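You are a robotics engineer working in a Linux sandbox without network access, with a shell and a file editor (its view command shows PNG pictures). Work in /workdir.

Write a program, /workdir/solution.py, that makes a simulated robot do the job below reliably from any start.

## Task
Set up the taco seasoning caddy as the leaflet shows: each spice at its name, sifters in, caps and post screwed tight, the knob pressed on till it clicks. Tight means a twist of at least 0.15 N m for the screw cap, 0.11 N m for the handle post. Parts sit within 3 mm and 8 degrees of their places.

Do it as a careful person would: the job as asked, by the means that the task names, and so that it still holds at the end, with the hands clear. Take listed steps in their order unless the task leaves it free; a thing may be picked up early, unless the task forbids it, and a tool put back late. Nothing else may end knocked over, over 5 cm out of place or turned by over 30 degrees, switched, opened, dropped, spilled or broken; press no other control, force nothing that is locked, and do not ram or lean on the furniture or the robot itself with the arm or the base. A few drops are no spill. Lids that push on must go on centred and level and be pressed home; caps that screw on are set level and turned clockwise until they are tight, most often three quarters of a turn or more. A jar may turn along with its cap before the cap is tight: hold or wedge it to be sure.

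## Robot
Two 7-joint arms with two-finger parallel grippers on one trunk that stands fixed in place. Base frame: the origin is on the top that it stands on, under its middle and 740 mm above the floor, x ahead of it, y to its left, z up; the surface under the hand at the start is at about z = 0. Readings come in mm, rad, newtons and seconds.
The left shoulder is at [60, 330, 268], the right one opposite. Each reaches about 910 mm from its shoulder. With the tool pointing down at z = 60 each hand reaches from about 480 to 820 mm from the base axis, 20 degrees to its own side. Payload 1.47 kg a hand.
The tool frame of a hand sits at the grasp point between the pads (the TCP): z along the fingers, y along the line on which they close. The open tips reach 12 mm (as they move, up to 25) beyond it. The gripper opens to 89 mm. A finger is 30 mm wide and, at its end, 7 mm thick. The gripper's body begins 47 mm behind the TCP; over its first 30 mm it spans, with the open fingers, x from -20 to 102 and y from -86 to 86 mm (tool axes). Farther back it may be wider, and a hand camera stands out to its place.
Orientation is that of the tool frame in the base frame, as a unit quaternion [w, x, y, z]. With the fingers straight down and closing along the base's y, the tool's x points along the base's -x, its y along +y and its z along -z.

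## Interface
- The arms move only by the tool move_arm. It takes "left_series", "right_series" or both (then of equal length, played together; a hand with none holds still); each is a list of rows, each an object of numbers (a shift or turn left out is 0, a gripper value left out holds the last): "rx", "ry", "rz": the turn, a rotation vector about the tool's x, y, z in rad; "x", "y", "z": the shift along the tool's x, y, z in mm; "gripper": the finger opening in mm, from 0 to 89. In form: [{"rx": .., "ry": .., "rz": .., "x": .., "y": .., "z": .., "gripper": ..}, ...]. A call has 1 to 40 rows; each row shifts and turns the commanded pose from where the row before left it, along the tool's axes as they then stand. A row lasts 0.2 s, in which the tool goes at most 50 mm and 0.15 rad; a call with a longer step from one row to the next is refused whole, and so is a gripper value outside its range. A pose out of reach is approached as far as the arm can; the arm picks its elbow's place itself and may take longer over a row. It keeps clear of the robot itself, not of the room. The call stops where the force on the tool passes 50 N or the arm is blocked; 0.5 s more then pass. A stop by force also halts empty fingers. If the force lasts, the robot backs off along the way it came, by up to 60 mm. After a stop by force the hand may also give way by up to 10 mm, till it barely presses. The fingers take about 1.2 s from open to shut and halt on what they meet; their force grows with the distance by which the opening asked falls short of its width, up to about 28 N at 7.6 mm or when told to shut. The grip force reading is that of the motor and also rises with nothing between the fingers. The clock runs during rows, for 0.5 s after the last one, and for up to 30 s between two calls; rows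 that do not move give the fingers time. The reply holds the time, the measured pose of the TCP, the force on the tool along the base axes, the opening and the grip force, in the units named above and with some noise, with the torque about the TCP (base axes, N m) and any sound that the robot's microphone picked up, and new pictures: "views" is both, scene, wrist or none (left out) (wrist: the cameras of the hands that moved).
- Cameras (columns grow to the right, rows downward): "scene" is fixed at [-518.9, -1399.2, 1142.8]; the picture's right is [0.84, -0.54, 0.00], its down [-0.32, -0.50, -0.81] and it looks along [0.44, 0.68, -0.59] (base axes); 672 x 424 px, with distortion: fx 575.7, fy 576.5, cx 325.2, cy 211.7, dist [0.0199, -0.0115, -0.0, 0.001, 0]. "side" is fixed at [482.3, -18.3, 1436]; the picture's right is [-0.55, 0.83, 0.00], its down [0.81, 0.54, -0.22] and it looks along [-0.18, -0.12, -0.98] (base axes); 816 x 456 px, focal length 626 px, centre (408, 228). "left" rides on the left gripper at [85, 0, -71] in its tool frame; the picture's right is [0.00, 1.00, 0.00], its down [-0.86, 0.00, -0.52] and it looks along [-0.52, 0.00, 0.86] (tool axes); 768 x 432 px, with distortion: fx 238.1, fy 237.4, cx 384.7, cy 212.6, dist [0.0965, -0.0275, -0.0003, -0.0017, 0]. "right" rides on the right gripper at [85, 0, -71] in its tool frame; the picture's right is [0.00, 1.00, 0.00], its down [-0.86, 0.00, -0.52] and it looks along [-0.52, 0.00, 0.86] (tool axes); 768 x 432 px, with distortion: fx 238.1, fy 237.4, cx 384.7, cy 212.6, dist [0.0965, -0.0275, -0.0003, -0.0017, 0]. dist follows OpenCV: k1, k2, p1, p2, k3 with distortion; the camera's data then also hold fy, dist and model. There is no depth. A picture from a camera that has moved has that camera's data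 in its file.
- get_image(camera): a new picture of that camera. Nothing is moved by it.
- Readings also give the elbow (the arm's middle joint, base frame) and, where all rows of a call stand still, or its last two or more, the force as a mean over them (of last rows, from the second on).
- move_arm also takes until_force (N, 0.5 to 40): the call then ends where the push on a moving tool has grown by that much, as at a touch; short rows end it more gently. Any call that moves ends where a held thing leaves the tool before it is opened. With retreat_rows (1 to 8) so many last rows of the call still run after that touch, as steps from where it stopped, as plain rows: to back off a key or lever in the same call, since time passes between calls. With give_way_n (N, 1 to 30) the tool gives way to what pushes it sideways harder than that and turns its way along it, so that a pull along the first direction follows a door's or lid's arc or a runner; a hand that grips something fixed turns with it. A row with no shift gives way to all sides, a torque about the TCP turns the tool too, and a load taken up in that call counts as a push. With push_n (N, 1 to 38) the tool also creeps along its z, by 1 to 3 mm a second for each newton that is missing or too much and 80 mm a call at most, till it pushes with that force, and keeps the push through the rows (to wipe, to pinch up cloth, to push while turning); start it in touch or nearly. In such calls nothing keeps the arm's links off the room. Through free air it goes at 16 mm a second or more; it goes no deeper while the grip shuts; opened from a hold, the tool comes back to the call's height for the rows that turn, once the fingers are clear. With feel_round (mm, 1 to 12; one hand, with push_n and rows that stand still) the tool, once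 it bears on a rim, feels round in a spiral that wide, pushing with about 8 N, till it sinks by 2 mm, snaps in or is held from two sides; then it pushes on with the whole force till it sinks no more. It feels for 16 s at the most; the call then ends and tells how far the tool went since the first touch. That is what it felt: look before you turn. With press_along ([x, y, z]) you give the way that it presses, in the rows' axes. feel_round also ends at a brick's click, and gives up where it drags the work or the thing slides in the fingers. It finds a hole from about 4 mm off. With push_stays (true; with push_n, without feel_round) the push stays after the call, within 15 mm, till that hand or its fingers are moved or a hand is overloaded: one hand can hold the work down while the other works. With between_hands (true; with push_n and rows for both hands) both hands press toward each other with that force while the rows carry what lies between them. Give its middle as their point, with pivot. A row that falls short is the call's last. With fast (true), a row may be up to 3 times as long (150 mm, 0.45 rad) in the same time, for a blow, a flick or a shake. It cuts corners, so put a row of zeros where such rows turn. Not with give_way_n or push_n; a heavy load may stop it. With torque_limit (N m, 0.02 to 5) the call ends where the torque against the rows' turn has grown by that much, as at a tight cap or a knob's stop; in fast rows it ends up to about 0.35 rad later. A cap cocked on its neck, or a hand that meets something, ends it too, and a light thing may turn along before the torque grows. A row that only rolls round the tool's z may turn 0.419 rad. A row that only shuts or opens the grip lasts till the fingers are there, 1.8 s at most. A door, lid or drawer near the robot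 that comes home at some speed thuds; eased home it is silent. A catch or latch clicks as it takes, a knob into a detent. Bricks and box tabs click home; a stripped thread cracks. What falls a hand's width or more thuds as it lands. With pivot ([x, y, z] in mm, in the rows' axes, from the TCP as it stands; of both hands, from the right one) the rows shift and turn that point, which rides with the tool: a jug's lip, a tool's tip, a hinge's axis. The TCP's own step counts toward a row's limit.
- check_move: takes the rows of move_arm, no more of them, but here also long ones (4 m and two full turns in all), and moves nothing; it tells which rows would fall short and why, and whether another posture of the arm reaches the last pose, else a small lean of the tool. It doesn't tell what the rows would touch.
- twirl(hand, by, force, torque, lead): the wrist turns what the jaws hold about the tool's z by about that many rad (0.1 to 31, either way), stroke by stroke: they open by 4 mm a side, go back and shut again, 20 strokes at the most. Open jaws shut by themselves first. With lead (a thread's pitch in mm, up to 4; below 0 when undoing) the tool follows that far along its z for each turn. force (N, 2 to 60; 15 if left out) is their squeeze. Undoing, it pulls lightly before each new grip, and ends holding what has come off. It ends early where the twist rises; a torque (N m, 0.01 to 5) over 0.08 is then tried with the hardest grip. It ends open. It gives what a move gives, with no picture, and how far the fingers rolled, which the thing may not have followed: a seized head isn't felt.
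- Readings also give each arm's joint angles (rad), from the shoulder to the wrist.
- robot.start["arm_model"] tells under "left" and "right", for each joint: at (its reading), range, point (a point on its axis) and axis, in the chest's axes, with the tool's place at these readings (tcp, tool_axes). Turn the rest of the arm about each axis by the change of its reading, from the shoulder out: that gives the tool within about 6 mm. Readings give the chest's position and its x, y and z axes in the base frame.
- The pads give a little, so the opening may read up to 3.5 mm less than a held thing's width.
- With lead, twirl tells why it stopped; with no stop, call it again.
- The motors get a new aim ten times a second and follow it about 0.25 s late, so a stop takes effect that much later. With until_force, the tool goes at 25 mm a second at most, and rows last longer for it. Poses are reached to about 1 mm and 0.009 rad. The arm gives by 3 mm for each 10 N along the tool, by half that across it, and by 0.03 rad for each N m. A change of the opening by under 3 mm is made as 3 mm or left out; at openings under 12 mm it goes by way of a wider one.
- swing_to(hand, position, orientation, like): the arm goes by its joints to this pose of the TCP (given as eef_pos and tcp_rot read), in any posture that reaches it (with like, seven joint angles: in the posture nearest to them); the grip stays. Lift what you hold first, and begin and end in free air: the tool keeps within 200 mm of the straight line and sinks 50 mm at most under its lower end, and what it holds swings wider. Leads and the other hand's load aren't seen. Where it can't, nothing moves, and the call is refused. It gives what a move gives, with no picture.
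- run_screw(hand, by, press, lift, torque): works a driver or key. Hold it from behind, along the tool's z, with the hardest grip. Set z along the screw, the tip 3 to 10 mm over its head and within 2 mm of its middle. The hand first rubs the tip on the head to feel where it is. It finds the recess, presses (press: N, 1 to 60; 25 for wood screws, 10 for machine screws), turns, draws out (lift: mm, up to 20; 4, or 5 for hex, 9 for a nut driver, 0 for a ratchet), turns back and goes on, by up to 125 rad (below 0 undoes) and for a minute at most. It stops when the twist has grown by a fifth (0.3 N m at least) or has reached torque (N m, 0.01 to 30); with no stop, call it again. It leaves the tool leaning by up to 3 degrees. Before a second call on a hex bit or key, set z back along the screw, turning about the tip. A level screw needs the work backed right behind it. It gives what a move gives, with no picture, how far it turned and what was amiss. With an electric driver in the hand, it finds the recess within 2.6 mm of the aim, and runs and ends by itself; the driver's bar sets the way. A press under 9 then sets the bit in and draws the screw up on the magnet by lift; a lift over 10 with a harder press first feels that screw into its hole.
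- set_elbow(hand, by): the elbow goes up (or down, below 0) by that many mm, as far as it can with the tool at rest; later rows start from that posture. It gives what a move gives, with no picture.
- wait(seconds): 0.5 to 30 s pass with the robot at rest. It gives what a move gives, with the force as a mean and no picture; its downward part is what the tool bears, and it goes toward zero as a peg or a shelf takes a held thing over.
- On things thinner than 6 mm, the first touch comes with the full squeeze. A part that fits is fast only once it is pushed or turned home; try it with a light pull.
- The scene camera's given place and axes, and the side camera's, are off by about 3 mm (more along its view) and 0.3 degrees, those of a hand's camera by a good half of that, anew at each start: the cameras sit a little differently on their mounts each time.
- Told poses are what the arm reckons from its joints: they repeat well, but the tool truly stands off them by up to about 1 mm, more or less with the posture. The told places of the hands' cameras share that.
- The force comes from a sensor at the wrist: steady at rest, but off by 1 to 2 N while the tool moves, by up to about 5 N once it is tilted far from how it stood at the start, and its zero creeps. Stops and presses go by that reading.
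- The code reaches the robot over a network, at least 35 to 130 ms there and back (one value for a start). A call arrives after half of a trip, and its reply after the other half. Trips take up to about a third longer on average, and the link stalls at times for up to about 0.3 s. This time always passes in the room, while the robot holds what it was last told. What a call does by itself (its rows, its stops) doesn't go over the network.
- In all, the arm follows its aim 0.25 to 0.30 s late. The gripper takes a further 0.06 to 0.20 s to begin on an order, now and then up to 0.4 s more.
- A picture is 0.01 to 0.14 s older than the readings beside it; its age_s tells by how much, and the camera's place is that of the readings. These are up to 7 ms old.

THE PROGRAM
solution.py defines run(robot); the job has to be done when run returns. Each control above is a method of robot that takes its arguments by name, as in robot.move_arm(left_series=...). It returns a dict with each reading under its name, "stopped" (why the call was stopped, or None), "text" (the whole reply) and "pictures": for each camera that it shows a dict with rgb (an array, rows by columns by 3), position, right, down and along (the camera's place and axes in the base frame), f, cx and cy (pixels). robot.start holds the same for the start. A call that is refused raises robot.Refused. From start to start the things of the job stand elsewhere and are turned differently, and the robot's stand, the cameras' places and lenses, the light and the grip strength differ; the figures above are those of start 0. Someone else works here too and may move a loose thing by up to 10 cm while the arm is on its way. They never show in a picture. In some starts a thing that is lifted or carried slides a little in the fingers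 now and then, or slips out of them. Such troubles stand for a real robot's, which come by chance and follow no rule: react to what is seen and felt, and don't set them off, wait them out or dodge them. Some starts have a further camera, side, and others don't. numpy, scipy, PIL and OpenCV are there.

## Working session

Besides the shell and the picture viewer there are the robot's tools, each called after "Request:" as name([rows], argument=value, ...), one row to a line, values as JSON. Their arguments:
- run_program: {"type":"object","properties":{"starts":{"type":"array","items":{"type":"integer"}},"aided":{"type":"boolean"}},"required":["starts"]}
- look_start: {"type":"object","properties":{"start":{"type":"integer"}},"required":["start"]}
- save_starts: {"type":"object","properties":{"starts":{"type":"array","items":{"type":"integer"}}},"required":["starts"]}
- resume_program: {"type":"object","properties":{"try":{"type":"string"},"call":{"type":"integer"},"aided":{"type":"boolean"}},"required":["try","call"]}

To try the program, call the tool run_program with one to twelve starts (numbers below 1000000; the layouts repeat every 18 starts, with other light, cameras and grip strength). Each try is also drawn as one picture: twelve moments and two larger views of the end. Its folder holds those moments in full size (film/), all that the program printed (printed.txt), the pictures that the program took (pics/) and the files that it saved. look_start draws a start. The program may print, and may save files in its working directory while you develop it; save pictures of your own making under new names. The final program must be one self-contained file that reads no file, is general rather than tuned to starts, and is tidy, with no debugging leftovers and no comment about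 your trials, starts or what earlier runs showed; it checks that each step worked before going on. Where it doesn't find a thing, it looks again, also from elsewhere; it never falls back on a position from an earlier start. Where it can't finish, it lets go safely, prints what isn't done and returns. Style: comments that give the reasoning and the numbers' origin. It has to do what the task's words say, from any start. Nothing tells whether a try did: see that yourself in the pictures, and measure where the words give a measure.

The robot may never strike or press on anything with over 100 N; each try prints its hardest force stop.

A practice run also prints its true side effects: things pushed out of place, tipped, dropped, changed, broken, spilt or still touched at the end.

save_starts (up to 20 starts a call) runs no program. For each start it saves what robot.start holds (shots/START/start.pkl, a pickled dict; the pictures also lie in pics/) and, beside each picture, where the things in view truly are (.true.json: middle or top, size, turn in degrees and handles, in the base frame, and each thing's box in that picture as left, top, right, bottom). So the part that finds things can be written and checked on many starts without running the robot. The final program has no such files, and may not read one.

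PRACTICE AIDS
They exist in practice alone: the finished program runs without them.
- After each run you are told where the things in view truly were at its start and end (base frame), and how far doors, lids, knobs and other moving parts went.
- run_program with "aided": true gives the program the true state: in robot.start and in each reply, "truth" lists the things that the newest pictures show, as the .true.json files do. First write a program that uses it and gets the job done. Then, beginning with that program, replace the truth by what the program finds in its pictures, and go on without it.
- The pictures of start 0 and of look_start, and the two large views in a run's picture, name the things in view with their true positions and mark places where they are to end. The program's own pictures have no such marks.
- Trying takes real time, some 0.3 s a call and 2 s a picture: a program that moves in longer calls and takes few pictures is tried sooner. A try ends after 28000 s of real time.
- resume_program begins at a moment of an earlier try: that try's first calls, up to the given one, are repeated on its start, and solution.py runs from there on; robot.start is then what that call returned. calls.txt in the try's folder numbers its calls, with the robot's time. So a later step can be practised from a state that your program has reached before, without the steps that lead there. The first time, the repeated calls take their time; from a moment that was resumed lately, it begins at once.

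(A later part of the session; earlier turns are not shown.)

```bash
cd /workdir; cat src/00_head.py src/15_models.py src/40_arm.py src/50_room.py
```

```text
"""Sets up the taco seasoning caddy.

Lengths are in mm, angles in rad (unless written in degrees), forces in N, all in the base frame.
"""
import functools
import itertools

import cv2
import numpy as np
from PIL import Image, ImageDraw, ImageFont
from scipy.optimize import linear_sum_assignment
from scipy.spatial.transform import Rotation

UP = np.array([0.0, 0.0, 1.0])
DEG = np.pi / 180


# ---------------------------------------------------------------- geometry

def turn(vector):
    """The rotation matrix (or stack of them) for a rotation vector."""
    return Rotation.from_rotvec(np.array(vector, float)).as_matrix()


def turn_vector(matrix):
    return Rotation.from_matrix(matrix).as_rotvec()


def about_z(angle):
    return turn(np.multiply.outer(angle, UP))


def norm(v):
    return np.linalg.norm(v, axis=-1)


def unit(v):
    return v / np.maximum(norm(v), 1e-9)[..., None]


def wrap(angle):
    return (angle + np.pi) % (2 * np.pi) - np.pi


def bearing(v):
    return np.arctan2(v[1], v[0])


def pose(p=(0, 0, 0), R=np.eye(3)):
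    """A 4 x 4 pose."""
    T = np.eye(4)
    T[:3, :3], T[:3, 3] = R, p
    return T


def apply(T, points):
    return np.asarray(points) @ T[:3, :3].T + T[:3, 3]


def shifted(T, by):
    return pose(T[:3, 3] + by, T[:3, :3])


def tilt(T):
    """The angle between a pose's z and the vertical."""
    return np.arccos(np.clip(T[2, 2], -1, 1))


def grid(*axes):
    return np.stack(np.meshgrid(*axes, indexing='ij'), -1).reshape(-1, len(axes))


def circle(radius, n=24, centre=(0, 0)):
    a = np.arange(n) * 2 * np.pi / n
    return radius * np.c_[np.cos(a), np.sin(a)] + centre


def oblong(half_x, half_y, radius=0.0, n=1):
    """A counter-clockwise rectangle; each corner is rounded with n straight pieces."""
    corners = []
    for k, (sx, sy) in enumerate(((1, 1), (-1, 1), (-1, -1), (1, -1))):
        a = (k + np.linspace(0, 1, n + 1 if radius else 1)) * np.pi / 2
        corners.append(np.c_[sx * (half_x - radius) + radius * np.cos(a), sy * (half_y - radius) + radius * np.sin(a)])
    return np.vstack(corners)


def at_height(outline, z):
    return np.c_[outline, np.full(len(outline), z)]


# ---------------------------------------------------------------- the things (measured on the product)
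# A part's frame has its origin in the middle of its foot, z up its axis. The caddy's origin lies on
# the table under its stud, x towards a pocket.

FLOOR = 22.0            # height of the pockets' floor
MAT = 7.0               # thickness of the two mats
POCKETS = [pose(R=about_z(k * 72 * DEG)) @ pose((66, 0, FLOOR)) for k in range(5)]


def caddy_model():
    pocket = np.vstack([prism(oblong(24.8, 24.8, 6.5, 2), 0, 16, 1, (1, 0, 1), spacing=12),
                        prism(oblong(21.8, 21.8, 4, 2)[::-1], 0, 16, 1, (1, 0, 1), spacing=12),
                        marking(oblong(8, 29) + (36, 0), 0, -1, spacing=12)])
    return np.vstack([placed(pocket, T) for T in POCKETS] + [marking(circle(115, 48), FLOOR, 0, 0.5, 20)])


def jar_model():
    """Clear glass: what shows is the body as far up as the spice goes, the mouth and the four labels."""
    label = marking(oblong(14.15, 6.6), 21.0, -1, 2, 5)
    on_face = pose((0, 0, 40.2), turn((90 * DEG, 0, 0)))
    return np.vstack([prism(oblong(20.5, 20.5, 6, 2), 0.3, 57.5, 0, (1, 1, 0), (0.3, 0, 0)), marking(circle(15.2, 16), 82.5, 0, 0.5),
                      prism(oblong(19.6, 19.6, 4, 2), 0, 57.5, 0, (0, 0, 0.7), (0, 0, 0.7))]
                     + [placed(label, pose(R=about_z(k * 90 * DEG)) @ on_face) for k in range(4)])


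def jar_skin():
    """The spice shows from above, and on each side below the label."""
    side = grid((19,), (-8, 8), (14, 24), (1,), (0,), (0,)).reshape(-1, 3)
    return np.vstack([grid((-8, 0, 8), (-8, 0, 8), (56,), (0,), (0,), (1,))]
                     + [(side @ about_z(k * 90 * DEG)).reshape(-1, 6) for k in range(4)])


def underside(radius, z, tone):
    """A ring on a face that looks down."""
    return placed(marking(circle(radius, 20), -z, tone), FLIPPED)


class Kind:
    """One kind of part.

    Its looks: model; tints, its colours as Shot.tint gives them; skin, the points at which to read
    them, each with the way it faces (zero: any way); clear, the least edge support of a true find.
    Its grasp: width between the pads; pinch, the height on it that they close on; depth, how far
    the tips go past that; lean, the most the tool may lean against its axis when it is put in.
    Its seat, as heights of its foot over the table: rim, where it stops if it misses; rest, where
    it stops if it goes in, give or take slack; home, where it ends.
    Its thread: lead, and torque, 1.6 times the task's, which covers the sensor's error."""

    def __init__(self, name, count, outline, height, skin, tints, **more):
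        self.name, self.count, self.outline, self.height, self.tints = name, count, outline, height, np.array(tints)
        self.radius, self.square = outline[:, 0].max(), name == 'shaker'
        self.flat = height < 2 * self.radius
        self.skin = np.pad(skin, ((0, 0), (0, 6 - skin.shape[1])))
        self.hull = np.vstack([at_height(outline, 0), at_height(outline, height)])
        self.middle = np.array([0, 0, height / 2])
        self.__dict__.update(more)


FLIPPED = pose(R=turn((np.pi, 0, 0)))
CADDY = caddy_model()
# The leaflet is a tent card, 418 wide; its face rises 300 mm at 60 degrees from its foot, the origin.
LEAFLET_HULL = np.array([(x, y, z) for y in (-209, 209) for x, z in ((0, 0), (150, 260), (195, 0))], float)
LEAFLET = placed(marking(oblong(150, 209) + (150, 0), 0, -1, spacing=15), pose(R=turn((0, -60 * DEG, 0))))
MATS = ((130, 115), (135, 115))         # half sizes of the white mat and the blue one
SPICES = dict(CHILLI=(-0.57, 0.72, 0.26), PAPRIKA=(-0.37, 0.44, 0.68), CUMIN=(-0.49, 0.02, 0.15),
              GARLIC=(0.41, -0.21, -0.43), OREGANO=(-0.31, -0.37, 0.09))

SHAKER = Kind('shaker', 5, oblong(21, 21, 5), 82, jar_skin(), list(SPICES.values()), model=jar_model(), clear=0.18,
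              width=42, pinch=48, depth=10, lean=40 * DEG, rim=38, rest=22, home=22, slack=7)
SIFTER = Kind('sifter', 5, circle(17.2, 12), 13.5, at_height(circle(13, 9), 11), [(0.65, -0.25, -0.68)],
              model=np.vstack([prism(circle(17.25), 7.5, 13.7, -1, (0.7, 0.7, 1), (0, 0, 0.5)),
                               marking(circle(1.75, 6), 13.7, 1), underside(14, 0, 0), underside(12, 0, 1)]), clear=0.36,
              width=33.5, pinch=10, depth=5, lean=40 * DEG, rim=104, rest=100.5, home=96.5, slack=2)
CAP = Kind('cap', 5, circle(21.5, 12), 23, at_height(circle(11, 9), 12), [(-1.3, -0.2, -0.59)],
           model=np.vstack([prism(circle(21.4), 0.3, 23, 1, inner=(0, 0, 0.3)), underside(18.5, 0, 1)]), clear=0.36,
           width=42.5, pinch=13, depth=7, lean=45 * DEG, rim=108, rest=95.7, home=90, slack=4, torque=0.25, lead=3)
POST = Kind('post', 1, circle(11, 12), 137, grid((0,), (0,), np.linspace(20, 115, 9)), [(-0.27, 0.05, 0.41)],
            model=np.vstack([prism(circle(10.9, 16), 0.5, 126.5, 0, (2, 1, 1), spacing=14),
                             prism(circle(4.8, 12), 127, 136.5, 0, (0, 1, 1), (0, 0, 1))]), clear=0.3,
            width=22, pinch=100, depth=17, lean=15 * DEG, rim=36.4, rest=26, home=22, slack=4, torque=0.18, lead=1.25)
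KNOB = Kind('knob', 1, circle(18, 12), 24, at_height(circle(10, 9), 12), [(-0.62, 0.99, 0.55)],
            model=np.vstack([prism(circle(18), 0, 24, 0), underside(5, 0, 1)]), clear=0.36,
            width=36, pinch=13, depth=6, lean=40 * DEG, rim=159, rest=148.2, home=147, slack=4)
KINDS = (SHAKER, SIFTER, CAP, POST, KNOB)


# ---------------------------------------------------------------- the arms

class Trouble(Exception):
    """A step did not go as meant; the step above it looks again and tries anew."""


class NoWay(Trouble):
    """A move was not begun."""


DOWN = np.diag([1.0, -1.0, -1.0])       # fingers down, the camera on the side of +x


def pointing(p, yaw, lean=0.0):
    """A tool pose with the camera on the side of that bearing; a positive lean lifts the camera."""
    return pose(p, about_z(yaw) @ DOWN @ turn((0, lean, 0)))


def backed(T, by):
    return T @ pose((0, 0, -by))


class Arm:
    def __init__(self, robot, name, readings):
        self.robot, self.name, self.readings = robot, name, readings
        self.side = 1 if name == 'left' else -1
        self.camera = Camera()
        self.held = None            # (part, its pose in the tool frame)
        self.heard = ''             # the replies' texts, kept for the sounds in them
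        self.aim = self.tool        # rows count from the commanded pose, so it is kept track of
        model = robot.start['arm_model'][name]
        chest = pose(robot.start['chest position'], np.array(robot.start['chest axes']).T)
        self.rest, self.limits = np.array(model['at']), np.array(model['range'])
        self.points, self.axes = apply(chest, model['point']), unit(np.array(model['axis']) @ chest[:3, :3].T)
        self.rest_tool = chest @ pose(model['tcp'], np.array(model['tool_axes']).T)
        self.base = self.points[0, :2]
        self.sense = np.sign(self.axes[0, 2])       # 1 if a clockwise turn of the hand, seen from above, raises the last joint

    @property
    def tool(self):
        w, x, y, z = self.readings[self.name + '_tcp_rot']
        return pose(self.readings[self.name + '_eef_pos'], Rotation.from_quat((x, y, z, w)).as_matrix())

    @property
    def opening(self):
        return self.readings[self.name + '_gripper_width']

    @property
    def joints(self):
        return np.array(self.readings[self.name + '_joint angles'])

    def forward(self, joints):
        """The tool's pose, and each joint's point and axis."""
        T, points, axes = np.eye(4), [], []
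        for R, point, axis in zip(turn(self.axes * (joints - self.rest)[:, None]), self.points, self.axes):
            points.append(T[:3, :3] @ point + T[:3, 3])
            axes.append(T[:3, :3] @ axis)
            T = T @ pose(point - R @ point, R)
        return T @ self.rest_tool, np.array(points), np.array(axes)

    def solve(self, T, joints=None, roll=2.6):
        """Joint angles for a pose with the elbow straight up, or None if it is not well within reach.
        In rows the arm shifts its elbow and so its last joint by some 0.4 rad, and swings about
        when that joint meets its end at 3.05: hence the limit on the roll."""
        fresh = joints is None
        if fresh:
            heading = bearing(apply(T, (0, 0, -200))[:2] - self.base)
            yaw = np.arctan2(T[1, 0] + T[0, 1], T[0, 0] - T[1, 1])
            joints = (self.sense * heading, -0.1, 0, 2, 0, 1.2, self.sense * wrap(heading - yaw))
        joints, used = np.array(joints, float), [0, 1, 3, 4, 5, 6]
        for _ in range(25):
            now, points, axes = self.forward(joints)
            error = np.r_[(T[:3, 3] - now[:3, 3]) / 300, turn_vector(T[:3, :3] @ now[:3, :3].T)]
            if np.abs(error).max() < 1e-3:
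                break
            J = np.r_[np.cross(axes, now[:3, 3] - points).T / 300, axes.T][:, used]
            step = J.T @ np.linalg.solve(J @ J.T + 1e-4 * np.eye(6), error)
            joints[used] += step * min(1, 0.5 / np.abs(step).max())
        else:
            return None
        if fresh:
            joints[6] = wrap(joints[6])
        # A goal must leave more to spare than a pose on the way.
        spare = 0.12 if fresh else 0.01
        inside = (joints > self.limits[:, 0] + spare).all() and (joints < self.limits[:, 1] - spare).all()
        # Not stretched out (fourth joint), and the wrist not straight (sixth), where it would whip round.
        bent = joints[3] > 0.6 + spare and joints[5] > 0.17 + spare
        return joints if inside and bent and abs(joints[6]) < roll else None

    def call(self, control, **arguments):
        try:
            reply = getattr(self.robot, control)(**arguments)
        except self.robot.Refused as refusal:
            raise NoWay(f'{control} was refused: {refusal}') from None
        self.readings.update(reply)
        self.heard += reply['text']
        if self.held and 'left the tool' in (reply['stopped'] or ''):
            self.aim, name, self.held = self.tool, self.held[0].name, None
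            raise Trouble(f'the {name} slipped out of the fingers')
        return reply

    def rows(self, waypoints, step):
        """Straight rows from the commanded pose through the waypoints, within a row's 0.15 rad."""
        rows, now = [], self.aim
        for T in waypoints:
            shift, spin = T[:3, 3] - now[:3, 3], turn_vector(now[:3, :3].T @ T[:3, :3])
            n = int(max(norm(shift) / step, norm(spin) / 0.145)) + 1
            for i in range(n):
                R = now[:3, :3] @ turn(spin * i / n)
                rows.append(dict(zip(('x', 'y', 'z', 'rx', 'ry', 'rz'), (np.r_[R.T @ shift, spin] / n).tolist())))
            now = T
        return rows

    def play(self, rows, **options):
        return self.call('move_arm', **{self.name + '_series': rows}, **options)

    def move(self, *waypoints, step=35, opening=None):
        """Through free air."""
        rows = self.rows(waypoints, step)
        if opening is not None:
            rows[0]['gripper'] = float(opening)
        for i in range(0, len(rows), 40):
            stopped = self.play(rows[i:i + 40])['stopped']
            if stopped:
                self.aim = self.tool
                raise Trouble(stopped)
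        self.arrive(waypoints[-1])

    def arrive(self, goal):
        """Poses are reached to 1 mm and 0.009 rad; a greater miss means that the count was off."""
        miss = np.linalg.inv(goal) @ self.tool
        far, turned = norm(miss[:3, 3]), norm(turn_vector(miss[:3, :3]))
        self.aim = goal if far < 1.8 and turned < 0.014 else self.tool
        if far > 12 or turned > 0.1:
            raise Trouble(f'the {self.name} hand fell {far:.0f} mm short')

    def feel(self, shift, force):
        """Goes straight until it has gone all the way or meets that force; tells whether it touched."""
        start, way = self.aim, unit(shift)
        touched = bool(self.play(self.rows([shifted(start, shift)], max(5, norm(shift) / 39)), until_force=force)['stopped'])
        self.aim = shifted(start, way * ((self.tool - start)[:3, 3] @ way) if touched else shift)
        return touched

    def push(self, rows, force, **options):
        """Plays the rows while pressing straight down, however the hand leans."""
        self.play(rows, push_n=force, press_along=(-self.aim[2, :3]).tolist(), **options)

    def ease(self, force):
        """Takes a push off again. The arm bends under a load, so that the commanded pose runs on by a
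        good 0.5 mm for each newton; easing off on the spot brings the two together without dragging."""
        self.push([{}] * (4 + int(force / 6)), 2, give_way_n=1)
        self.aim = self.tool

    def swing(self, T, joints):
        x, y, z, w = Rotation.from_matrix(T[:3, :3]).as_quat().tolist()
        stopped = self.call('swing_to', hand=self.name, position=T[:3, 3].tolist(), orientation=[w, x, y, z],
                            like=joints.tolist())['stopped']
        if stopped:
            self.aim = self.tool
            raise Trouble(stopped)
        self.arrive(T)

    def grip(self, opening):
        self.play([{'gripper': float(opening)}])

    def look(self):
        picture = self.robot.get_image(camera=self.name)['pictures'][self.name]
        return Shot(picture, self.camera, self.tool, self.opening)


# ---------------------------------------------------------------- what is in the way

class Solid:
    """A box whose upright edges are rounded; with radius = half width it is a cylinder."""

    def __init__(self, T, half_x, half_y, bottom, top, radius=0.0):
        self.inverse = np.linalg.inv(T @ pose((0, 0, (bottom + top) / 2)))
        self.half, self.radius = np.array([half_x, half_y, (top - bottom) / 2]), radius

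    def distance(self, points):
        q = np.abs(apply(self.inverse, points)) - self.half
        x, y, z = q[..., 0] + self.radius, q[..., 1] + self.radius, q[..., 2]
        side = np.hypot(np.maximum(x, 0), np.maximum(y, 0)) + np.minimum(np.maximum(x, y), 0) - self.radius
        return np.hypot(np.maximum(side, 0), np.maximum(z, 0)) + np.minimum(np.maximum(side, z), 0)


def cylinder(T, radius, bottom, top):
    return Solid(T, radius, radius, bottom, top, radius)


def solids_of(part):
    if part.kind is SHAKER:
        return [Solid(part.T, 21, 21, 0, 65, 5), cylinder(part.T, 17.3, 60, 82)]
    if part.kind is SIFTER:
        return [cylinder(part.T, 14, 0, 8), cylinder(part.T, 17.2, 7.5, 13.5)]
    return [cylinder(part.T, part.kind.radius, 0, part.kind.height)]


def finger_balls(opening):
    """The fingers as rows of (x, y, z, radius) in the tool frame: 30 wide, 7 thick at the tip, then 12."""
    half, tip, across = opening / 2, finger_reach(opening), np.linspace(-15, 15, 5)
    finger = np.vstack([grid(across, (half, half + 7), (tip,), (0,)),
                        grid(across, (half, half + 12), tip - np.array([8, 20, 34]), (0,))])
    return np.vstack([finger, finger * (1, -1, 1, 1)])


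def body_balls(opening):
    """The rest of the hand, with about 5 mm to spare all round."""
    half, tip = opening / 2, finger_reach(opening)
    links = np.array([(0, half + 18, tip - 50, 16), (0, half + 27, tip - 68, 18), (0, 46 + half / 2, -66, 22)])
    return np.vstack([links, links * (1, -1, 1, 1),
                      grid((-12, 12), (-36, -12, 12, 36), (-72, -100), (29,)),      # housing
                      grid((55, 86), (-8, 8), (-74,), (27,)),                       # camera on its bracket
                      grid((-56,), (-12, 12), (-118, -148), (27,)),                 # box on the wrist
                      grid((0,), (0,), (-140, -190, -240, -280), (55,))])           # wrist


def hand_balls(opening):
    return np.vstack([finger_balls(opening), body_balls(opening)])


def clearance(balls, poses, solids):
    """For each tool pose, the least distance between the balls and the solids (at most 60)."""
    poses = np.reshape(poses, (-1, 4, 4))
    points = balls[:, :3] @ poses[:, :3, :3].transpose(0, 2, 1) + poses[:, None, :3, 3]
    least = np.full(len(poses), 60.0)
    span = (norm(balls[:, :3]) + balls[:, 3]).max()
    for solid in solids:
        near = solid.distance(poses[:, :3, 3]) < span + least
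        if near.any():
            least[near] = np.minimum(least[near], (solid.distance(points[near]) - balls[:, 3]).min(1))
    return least


class Room:
    """Where everything stands, as far as it has been seen."""

    def __init__(self, arms):
        # Each arm's foot, first link and shoulder (which the robot gives a wide berth), and the trunk's pole.
        self.fixed = [cylinder(pose((*arm.base, 0)), *sizes) for arm in arms for sizes in ((64, 0, 14), (52, 0, 330), (80, 200, 350))]
        self.fixed.append(Solid(np.eye(4), 75, 60, 0, 900, 45))
        self.caddy, self.leaflet = None, None
        self.mats, self.parts = {}, []      # the mats go by side: 1 is left, -1 right
        self.mounted = {}       # part: its pose in the caddy's frame

    def add_leaflet(self, T):
        """The card stands against the wall, under a shelf that comes as far forward as its foot."""
        self.leaflet = T
        face = T @ pose(R=turn((0, -60 * DEG, 0))) @ pose((150, 0, 0))
        self.fixed += [Solid(face, 150, 211, -150, 2), Solid(T @ pose((395, 0, 0)), 200, 2000, -100, 1500),
                       Solid(T @ pose((200, 0, 0)), 215, 2000, 585, 1500)]

    def move_caddy(self, T):
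        self.caddy = T
        for part, local in self.mounted.items():
            part.T = T @ local

    def ground(self):
        """What parts may rest on, and fingertips may come within a millimetre of."""
        solids = [Solid(np.eye(4), 3000, 3000, -500, 0), *self.mats.values()]
        if self.caddy is not None:
            solids.append(cylinder(self.caddy, 115, -50, FLOOR))
        return solids

    def things(self, but=()):
        solids = self.fixed + [s for part in self.parts if part not in but for s in solids_of(part)]
        if self.caddy is not None:
            solids += [Solid(self.caddy @ T, 24.8, 24.8, -5, 16, 6) for T in POCKETS] + [cylinder(self.caddy, 4, 0, 36)]
        return solids

    def height(self, xy):
        """The height of the ground at these places."""
        points = at_height(np.reshape(xy, (-1, 2)), 1.0)
        return np.max([(s.distance(points) < 0) * (s.half[2] - s.inverse[2, 3]) for s in self.ground()[1:]]
                      + [np.zeros(len(points))], 0)

    def places(self, centre, half_x, half_y, step=5):
        """A grid of places on the ground, less those inside the robot, the leaflet or the wall."""
        xy = grid(np.arange(-half_x, half_x, step), np.arange(-half_y, half_y, step)) + centre[:2]
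        places = np.c_[xy, self.height(xy)]
        return places[np.min([s.distance(places + 5 * UP) for s in self.fixed], 0) > 3]

    def perches(self):
        """Places above the caddy's floor where a part may have come to rest: the pockets' walls, the shakers."""
        xy = grid(*[np.arange(-100, 101, 5)] * 2)
        tops = [apply(p.T, at_height(xy[norm(xy) < 21], p.kind.height)) for p in self.mounted]
        return np.vstack([apply(self.caddy, at_height(xy[norm(xy) < 101], FLOOR + 14))] + tops)

    def blinds(self, but=()):
        """The corners of what may hide a part from a camera."""
        hulls = [part.hull for part in self.parts if part not in but]
        return hulls + ([] if self.leaflet is None else [apply(self.leaflet, LEAFLET_HULL)])
```

```bash
cd /workdir; cat src/60_plan.py src/70_look.py
```

```text
# ---------------------------------------------------------------- planning grasps and ways

def approach(kind):
    """The last stretch to a grasp runs straight along the fingers, from 25 mm or more clear of the part."""
    return max(55, kind.height - kind.pinch + kind.depth + 25)


def spins(kind):
    """The turns about its axis that leave a part the same; for round ones, enough to choose from."""
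    return np.arange(0, 360, 90 if kind.square else 15) * DEG


def holds(kind):
    """All ways to hold a part, as (cost, lean against its axis, tool pose in the part's frame).
    The fingers always close across the axis, through a point at the kind's pinch height. That point
    may also lie near a corner of the pads, which lets a leaning hand pinch things close to the table."""
    spots = [(0, kind.depth, 0), (1.5, kind.depth / 2, 0)]
    spots += [(cost, depth, way * shift) for way in (-1, 1) for cost, depth, shift in
              ((2, kind.depth, 8), (3, kind.depth / 2, 9), (5, 1.5, 12.5))]
    ways = []
    for spin, lean in grid(spins(kind), np.arange(-180, 180, 5) * DEG):
        R = pointing((0, 0, 0), spin, lean)[:3, :3]
        for cost, depth, shift in spots:
            ways.append((cost, lean, pose(kind.pinch * UP - R @ (shift, 0, finger_reach(kind.width) - depth), R)))
    return [np.array(column) for column in zip(*ways)]


def held_balls(part, grasp):
    """The held part's rims and middle, in the tool frame; grasp is the part's pose in that frame."""
    kind = part.kind
    rings = np.vstack([at_height(kind.outline, z) for z in np.linspace(0, kind.height, 2 + int(kind.height / 35))])
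    return np.c_[apply(grasp, rings), np.zeros(len(rings))]


def lean_of(grasp):
    """The tool's lean against the axis of the part that it holds."""
    return np.arctan2(grasp[0, 2], -grasp[2, 2])


def tips(kind):
    """The tilts at which a part may be set down. Flat ones settle by themselves from up to 55 degrees."""
    return DEG * np.array((0, 20, 40, 90, 180) if kind.flat else (0, 90))


def can_set(lean, extra=0.0):
    """Close to the table the hand can lean 45 degrees towards its camera and 60 away from it."""
    return (lean > -46 * DEG - extra) & (lean < 61 * DEG + extra)


def can_leave(arm, T, joints, kind):
    """Whether the arm, at T with these joints, can also draw back and go straight up."""
    return all(arm.solve(P, joints, 2.7) is not None for P in (backed(T, approach(kind)), shifted(T, 60 * UP)))


def roll_cost(joints):
    return 3 * max(0, abs(joints[6]) - 1.6) + 10 * max(0, abs(joints[6]) - 2.3)


def raise_clear(poses, first, last, balls, solids):
    """Sets the heights of a way that runs from one height to another. Tells whether it clears the solids."""
    poses[:, 2, 3] = min(first, last)
    blocked = np.ones(len(poses), bool)
    while blocked.any() and poses[:, 2, 3].max() < 280:
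        blocked[blocked] = clearance(balls, poses[blocked], solids) < 10
        poses[blocked, 2, 3] += 8
    # One hump with gentle flanks, widened by a step because the arm cuts corners.
    z = np.r_[first, poses[:, 2, 3], last]
    z = np.maximum(np.maximum(z[:-2], z[2:]), z[1:-1])
    z = (z - 30 * np.abs(np.subtract.outer(np.arange(len(z)), np.arange(len(z))))).max(1)
    poses[:, 2, 3] = np.minimum(np.maximum.accumulate(z), np.maximum.accumulate(z[::-1])[::-1])
    return not blocked.any()


class Planner:
    def __init__(self, room):
        self.room = room
        self.holds = {kind: holds(kind) for kind in KINDS}

    def fits(self, part, T, play, beside=(), gap=0.8):
        """The room that the hand has for coming in to T round the part and shutting, or None.
        It may come close to the ground and to the parts beside; the rest counts as room."""
        width, room = part.kind.width, self.room
        way = [backed(T, d) for d in (0, 12, 30, approach(part.kind))] + [shifted(T, 25 * UP)]
        close = room.ground() + [s for other in beside for s in solids_of(other)]
        if clearance(hand_balls(width), T, close)[0] < gap:
            return None
        least = clearance(hand_balls(width + play), way, room.things([part, *beside])).min()
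        if least < gap + 0.7 or clearance(hand_balls(width + play), way, close).min() < gap:
            return None
        return least

    def settings(self, arm, part, grasp, seats, beside, gap=0.8):
        """The tool poses, best first, that put the held part into one of the seats."""
        rated = []
        for seat in seats:
            T = seat @ np.linalg.inv(grasp)
            least = self.fits(part, T, 8, beside, gap)
            joints = None if least is None else arm.solve(T)
            if joints is not None and can_leave(arm, T, joints, part.kind):
                change = norm(turn_vector(T[:3, :3] @ arm.tool[:3, :3].T))
                cost = 0.5 * change + roll_cost(joints)
                if part.kind is POST and seat[2, 3] > FLOOR:
                    # It must be well into its thread before it is let go: leave the wrist room to turn.
                    cost = 3 * abs(joints[6] + 2.2 * arm.sense)
                rated.append((cost + max(0, 10 - least), T))
        return [T for _, T in sorted(rated, key=lambda r: r[0])]

    def grasp(self, arm, part, seats, beside, near=None):
        """The best grasp as (tool pose, play of the open fingers, whether it goes straight to a seat), or None.
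        If none goes straight, the next best is the one that sets the part on the table most upright."""
        kind, T_part = part.kind, part.T
        if not kind.square:
            # A round part has no front: take the one that makes its y level.
            T_part = T_part @ pose(R=about_z(bearing(T_part[2, :2]) if tilt(T_part) > 0.1 else -bearing(T_part[:, 0])))
        costs, leans, local = self.holds[kind]
        tools = T_part @ local
        slant = np.arccos(np.clip(-tools[:, 2, 2], -1, 1))
        costs = np.where(slant < 62 * DEG, costs + 2 * slant, np.inf)
        if near is not None:
            costs += 3 * np.arccos(np.clip((np.einsum('nij,ij->n', tools[:, :3, :3], near[:3, :3]) - 1) / 2, -1, 1))
        # The cheap test for the ground comes first, for all at once.
        left = np.flatnonzero(np.isfinite(costs))
        costs[left[clearance(hand_balls(kind.width), tools[left], self.room.ground()) < 0.8]] = np.inf
        under = [p for p in beside if norm(p.centre[:2] - part.centre[:2]) < 30]
        for tip in (None, *tips(kind)):
            ends = leans - np.sign(leans) * (tip or 0)
            # A part that is to be turned over is taken with the fingers closing level.
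            usable = np.abs(leans) < kind.lean + 0.01 if tip is None else can_set(ends) & (np.abs(tools[:, 2, 1]) < 0.2)

            @functools.cache
            def leads_on(i):
                grasp = np.linalg.inv(local[i])
                if tip is None:
                    return bool(self.settings(arm, part, grasp, seats[::len(seats) // 4], beside))
                return next(self.put_downs(arm, part, grasp, [tip]), None) is not None

            # Where a hold leads does not depend on its spin round the part.
            per_spin = len(leans) // len(spins(kind))
            best = self.cheapest(arm, part, tools, np.where(usable, costs + 8 * np.abs(ends), np.inf), under,
                                 lambda i: leads_on(i % per_spin))
            if best:
                return *best, tip is None
        return None

    def cheapest(self, arm, part, tools, costs, under, will_do):
        """Of these tool poses, the cheapest that the hand can get to and lift from, and the fingers' play."""
        best, best_cost, reach = None, np.inf, {}
        for i in np.argsort(costs):
            if costs[i] >= best_cost:
                break
            T, key = tools[i], tools[i, :3, :3].tobytes()
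            if key not in reach:
                reach[key] = arm.solve(T)
            if reach[key] is None or clearance(body_balls(part.kind.width), T, solids_of(part))[0] < -3:
                continue
            rooms = [(self.fits(part, T, play, under), play) for play in (14, 8)]
            rated = [(0.7 * max(0, 10 - least) + 0.5 * (14 - play), play) for least, play in rooms if least is not None]
            cost = costs[i] + min(rated)[0] + roll_cost(reach[key]) if rated else np.inf
            if cost < best_cost and can_leave(arm, T, reach[key], part.kind) and will_do(i):
                best, best_cost = (T, min(rated)[1]), cost
        return best

    def free_spots(self, arm, part):
        """Level places with room all round, the best first. They are on the arm's mat or behind it,
        and well in from its outer edge, since the table beyond may be in use or at an end."""
        mat = np.linalg.inv(self.room.mats[arm.side].inverse)[:2, 3]
        places = self.room.places(mat + (90, -30 * arm.side), 191, 101, 20)
        ring = circle(part.kind.radius + max(12, part.kind.height / 2))
        level = np.ptp(self.room.height(places[:, None, :2] + ring).reshape(len(places), -1), axis=1) == 0
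        space = np.min([s.distance(places + 10 * UP) for s in self.room.things([part])], 0)
        # The hand can lean the most, both ways, at about 500 mm from the arm's foot.
        merit = np.minimum(space, 110) - 0.4 * np.abs(norm(places[:, :2] - arm.base) - 500)
        merit[~level | (space < norm(ring[0]) + 5)] = -np.inf
        spots = []
        while len(spots) < 6 and np.isfinite(merit).any():
            spots.append(places[merit.argmax()])
            merit[norm(places - spots[-1]) < 55] = -np.inf
        return spots

    def put_downs(self, arm, part, grasp, tilts):
        """Yields tool poses that set the part on the table, at each of these tilts in turn."""
        kind, lean = part.kind, lean_of(grasp)
        for tip in tilts:
            slant = lean - np.sign(lean or 1) * tip
            R = pointing((0, 0, 0), 0, slant)[:3, :3] @ grasp[:3, :3]
            rest = pose(-R @ kind.middle * (1, 1, 0) - UP * (kind.hull @ R[2]).min(), R)
            # A flat part may be let go a few mm up, if the corners of the fingers reach the table first.
            short = 1 - clearance(hand_balls(kind.width), rest @ np.linalg.inv(grasp), self.room.ground()[:1])[0]
            if can_set(slant, 4 * DEG) and short < (10 if kind.flat else 2):
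                for spot in self.free_spots(arm, part):
                    rests = [pose(spot + max(0, short) * UP, about_z(yaw * DEG)) @ rest for yaw in range(0, 360, 20)]
                    for T in self.settings(arm, part, grasp, rests, (), gap=0):
                        if tip == 0 or kind.flat or self.could_right(arm, part, T @ grasp):
                            yield T

    def could_right(self, arm, part, T):
        """Whether a part that lay at T could be taken with the hand leaning 35 degrees over its top."""
        kind = part.kind
        tool = backed(pointing(apply(T, kind.pinch * UP), bearing(T[:, 2]), -35 * DEG), finger_reach(kind.width) - kind.depth)
        way = [tool, backed(tool, approach(kind))]
        return arm.solve(tool, roll=2) is not None and clearance(hand_balls(kind.width + 14), way, self.room.things([part])).min() > 15

    def route(self, arm, goal, balls, solids):
        """Waypoints from the arm's pose to the goal that keep 10 mm clear of everything, or None.
        The way is as low as it can be, and goes round the caddy rather than over it, so that a part
        that slips does not fall far, nor in among the shakers."""
        start = arm.tool
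        a, b = start[:2, 3], goal[:2, 3]
        first = arm.solve(start, arm.joints * (1, 1, 0, 1, 1, 1, 1), roll=3.0)
        last = arm.solve(goal, roll=3.0)
        if first is None or last is None:
            return None
        # Of the two ways to turn round, the one that the last joint's range allows.
        M = goal[:3, :3] @ start[:3, :3].T
        short = np.arctan2(M[1, 0] - M[0, 1], M[0, 0] + M[1, 1])
        needed = arm.sense * (last[0] - first[0] - last[6] + first[6])
        yaw = short + 2 * np.pi * round((needed - short) / (2 * np.pi))
        rest = turn_vector(start[:3, :3].T @ about_z(-yaw) @ goal[:3, :3])
        vias = [(a + b) / 2]
        if norm(b - a) > 120:
            vias += [v for v in np.vstack([circle(165, 10, self.room.caddy[:2, 3]), circle(90, 6, vias[0])])
                     if norm(v - a) + norm(v - b) < 1.6 * norm(b - a)]
        # The hand changes its lean evenly on the way, or else, where the arm cannot follow that, late or early.
        for begin, end in ((0, 1), (0.5, 1), (0, 0.5)):
            ways = []
            for via in vias:
                legs = np.cumsum([0, norm(via - a) + 1e-3, norm(b - via) + 1e-3])
                t = np.linspace(0, 1, int(max(legs[2] / 20, (abs(yaw) + norm(rest) / (end - begin)) / 0.13)) + 2)
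                poses = np.tile(np.eye(4), (len(t), 1, 1))
                poses[:, :3, :3] = about_z(t * yaw) @ start[:3, :3] @ turn(np.outer(np.interp(t, (begin, end), (0, 1)), rest))
                for k in (0, 1):
                    poses[:, k, 3] = np.interp(t * legs[2], legs, (a[k], via[k], b[k]))
                if raise_clear(poses, start[2, 3], goal[2, 3], balls, solids):
                    over = norm(poses[:, :2, 3] - self.room.caddy[:2, 3]) < 60
                    ways.append((legs[2] * np.mean(30 + poses[:, 2, 3] - poses[:, 2, 3].min() + 200 * over), poses))
            for _, poses in sorted(ways, key=lambda w: w[0]):
                joints = first
                for T in poses[1::2]:
                    joints = None if joints is None else arm.solve(T, joints, roll=max(2.7, abs(first[6]) + 0.1))
                if joints is not None:
                    return [*poses, goal]
        return None


# ---------------------------------------------------------------- getting about and looking

SAFE = 195              # with the TCP this high, the empty hand passes over the post on its peg
CAMERA = (85, 0, -71)   # in the tool frame; it looks 31 degrees off the fingers


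class Scout:
    """Moves the empty hands about, and keeps the room up to date from what they see."""

    def __init__(self, room):
        self.room = room
        self.doubts = []        # finds at which a pick came to nothing

    def is_free(self, poses, margin):
        return clearance(hand_balls(70), poses, self.room.things()).min() > margin

    def lifted(self, arm, T, joints=None):
        """T at a height to travel at, and drawn towards the middle of the arm's reach if it has to be."""
        middle = arm.base + 380 * unit(T[:2, 3] - arm.base)
        for share, height in grid(np.linspace(0, 1, 9), (SAFE, SAFE + 35)):
            high = shifted(T, np.r_[share * (middle - T[:2, 3]), max(0, height - T[2, 3])])
            if self.is_free([high], 14) and arm.solve(high, joints, np.pi) is not None:
                return high
        raise NoWay(f'the {arm.name} hand cannot get above {T[:2, 3].round()}')

    def legs(self, arm, start, end, splits=3):
        """Joint angles to swing through, or None. A swing that would bulge into something is cut in two."""
        path = np.array([arm.forward(joints)[0] for joints in np.linspace(start, end, 25)])
        if path[:, 2, 3].min() > SAFE - 25 and self.is_free(path[1:-1], 10):
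            return [end]
        for rise in (0, 40) if splits else ():
            middle = pose((path[0, :3, 3] + path[-1, :3, 3]) / 2 + rise * UP, path[12, :3, :3])
            joints = arm.solve(middle, (start + end) / 2, np.pi)
            if joints is not None and self.is_free([middle], 14):
                halves = [self.legs(arm, a, b, splits - 1) for a, b in ((start, joints), (joints, end))]
                if all(halves):
                    return halves[0] + halves[1]
        return None

    def travel(self, arm, goal):
        """Goes by the joints, which also brings the elbow back to the top; up and over if need be."""
        over, end = goal, arm.solve(goal, roll=np.pi)
        legs = end is not None and self.legs(arm, arm.joints, end, 0)
        if not legs:
            up, over = self.lifted(arm, arm.aim, arm.joints), self.lifted(arm, goal)
            if not np.allclose(up, arm.aim):
                arm.move(up)
            legs = self.legs(arm, arm.joints, arm.solve(over, roll=np.pi))
        if not legs:
            raise NoWay(f'there is no free way for the {arm.name} hand')
        for joints in legs:
            arm.swing(over if joints is legs[-1] else arm.forward(joints)[0], joints)
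        if not np.allclose(over, goal):
            arm.move(goal)

    def park(self, arm):
        self.travel(arm, pointing((300, arm.side * 580, 240), arm.side * 30 * DEG))

    def visit(self, arm, poses, most=9):
        """A picture from each of the poses that can be got to."""
        shots = []
        for T in poses:
            if len(shots) < most and arm.solve(T, roll=2.7) is not None and self.is_free([T], 12):
                try:
                    self.travel(arm, T)
                except NoWay:
                    continue
                shots.append(arm.look())
        return shots

    def scan(self, arm, x=340):
        """Straight down from 310 mm, where a picture takes in 1000 by 550 mm, along the arm's side."""
        T = pointing((0, 0, 0), -arm.side * 90 * DEG, 31 * DEG)
        return self.visit(arm, [shifted(T, (x, arm.side * y, 310) - apply(T, CAMERA)) for y in (590, 440, 290, 140, -10)])

    def views(self, arm, point, angles=(-55, 55), most=4):
        """Close pictures of a point from several sides; the angles count from the side away from the arm."""
        away = point[:2] - arm.base
        # Near its own foot and at the end of its reach, the hand has to stand off and look across.
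        over = np.r_[arm.base + np.clip(norm(away), 260, 640) * unit(away), max(175, point[2] + 85)]
        yaws = bearing(away) + DEG * np.array(angles)
        return self.visit(arm, [pointing(over + about_z(yaw)[:, 0] * 25, yaw) for yaw in yaws], most)

    def calibrate(self, arm):
        """Seen from four sides, the caddy must stay in one place: that shows how the camera really sits."""
        shots = self.views(arm, self.room.caddy[:3, 3], (-135, -45, 45, 135))
        T, arm.camera.mount = fit(CADDY, self.room.caddy, shots, (3, 3, 0, 0, 0, 0.03, 1.7, 1.7, 3, 0.004, 0.004, 0.004),
                                  (5, 4, 3, 2, 1.5, 1, 1, 1))
        self.room.move_caddy(T)
        return shots

    def find_furniture(self, shots):
        """The caddy, the leaflet behind it, and a mat on each side."""
        room = self.room
        T, quality = find_standing(CADDY, grid(np.arange(180, 560, 9), np.arange(-400, 400, 9), np.arange(0, 72, 9) * DEG), shots)
        if quality < 0.2:
            raise Trouble('the caddy is not to be seen')
        room.move_caddy(T)
        room.add_leaflet(find_standing(LEAFLET, grid(np.arange(400, 680, 8), np.arange(-400, 400, 8),
                                                     np.arange(-20, 21, 4) * DEG), shots)[0])
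        for side, halves in zip((1, -1), MATS):
            near = grid(np.arange(-64, 65, 8) + T[0, 3], side * np.arange(200, 360, 8) + T[1, 3], np.arange(-20, 21, 4) * DEG)
            mat, quality = find_standing(marking(oblong(*halves, 12, 2), MAT, 0, spacing=15), near, shots)
            room.mats[side] = Solid(mat, *halves, -50, MAT, 12)

    def follow_caddy(self, shots):
        """The caddy stands loose and creeps under the work. Tells whether it is still about there."""
        for shot in shots:
            shot.hide(self.room.blinds())
        T = fit(CADDY, self.room.caddy, shots, (2, 2, 0, 0, 0, 0.025))[0]
        seen = support(CADDY, T[None], shots)[0][0] > 0.25
        if seen:
            self.room.move_caddy(T)
        return seen

    def refind_caddy(self, shots):
        """Searches 130 mm and 36 degrees round its last pose; a turn of 72 would confuse the pockets."""
        if not self.follow_caddy(shots):
            T = self.room.caddy
            for shot in shots:
                shot.hide([])
            T, quality = find_standing(CADDY, grid(*[np.arange(-130, 131, 6)] * 2, np.arange(-33, 34, 6) * DEG)
                                       + (*T[:2, 3], bearing(T[:, 0])), shots)
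            if quality > 0.15:
                self.room.move_caddy(T)
                self.follow_caddy(shots)

    def take_stock(self, shots, kinds, sides):
        """Finds the loose parts of these kinds afresh, on the left (1) or right (-1) of the table or both."""
        room = self.room
        room.parts = [p for p in room.parts if p.kind not in kinds or p in room.mounted]
        for shot in shots:
            shot.hide(room.blinds())
        places = room.places(np.array([380, 0]), 320, 760)
        dy = places[:, 1] - room.caddy[1, 3]
        places = np.vstack([places[np.any([side * dy > -130 for side in sides], 0)], room.perches()])
        for kind in kinds:
            taken = [p.name for p in room.mounted if p.kind is kind]
            found = find(kind, places, shots, room.mounted) if len(taken) < kind.count else []
            for part in found:
                # A fallen part is the rarer thing, and so is more often a label or a shadow that looks like one.
                part.rating /= 1 + 0.4 * (tilt(part.T) > 0.8) + sum(overlap(part, d) for d in self.doubts if d.kind is kind)
            found.sort(key=lambda p: -p.rating)
            room.parts += name_shakers(found, shots, taken) if kind is SHAKER else found[:kind.count - len(taken)]

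    def refit(self, part, shots):
        """Corrects a part's pose from close pictures; the last of them must still show it there."""
        kind, room = part.kind, self.room
        for shot in shots:
            shot.hide(room.blinds([part]))
        # Glass shows edges within edges, so a shaker's fit may stick: it is begun from several places.
        offsets = np.vstack([np.zeros(2), circle(3, 6 if kind is SHAKER else 3)])
        found = best_fit(kind, [shifted(part.T, (x, y, 0)) for x, y in offsets], shots, (6, 4, 3, 2, 1.5, 1, 1))
        if min(found.quality, support(kind.model, found.T[None], shots[-1:])[0][0]) < 0.8 * kind.clear:
            raise Trouble(f'the {part.name} is not where it was seen')
        part.T, part.quality = self.settled(kind, found.T), found.quality

    def settled(self, kind, T):
        """Takes the small errors of tilt and height out of the pose of a part that rests on level ground."""
        up, k = T[2, :3], np.abs(T[2, :3]).argmax()
        face = np.eye(3)[k] * np.sign(up[k]) if kind.square or k == 2 else unit(up * (1, 1, 0))
        # One end may be up on a mat; a tilt of less than half that is an error of the fit.
        if norm(np.cross(face, up)) * (kind.width if k == 2 else max(kind.width, kind.height)) > MAT / 2:
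            return T
        R = T[:3, :3] @ turn(np.cross(face, up))
        T = pose(apply(T, kind.middle) - R @ kind.middle, R)
        hull = apply(T, kind.hull)
        gaps = self.room.height(hull[:, :2]) - hull[:, 2].min()
        gap = gaps[np.abs(gaps).argmin()]
        return shifted(T, gap * UP) if abs(gap) < MAT / 2 else T
```

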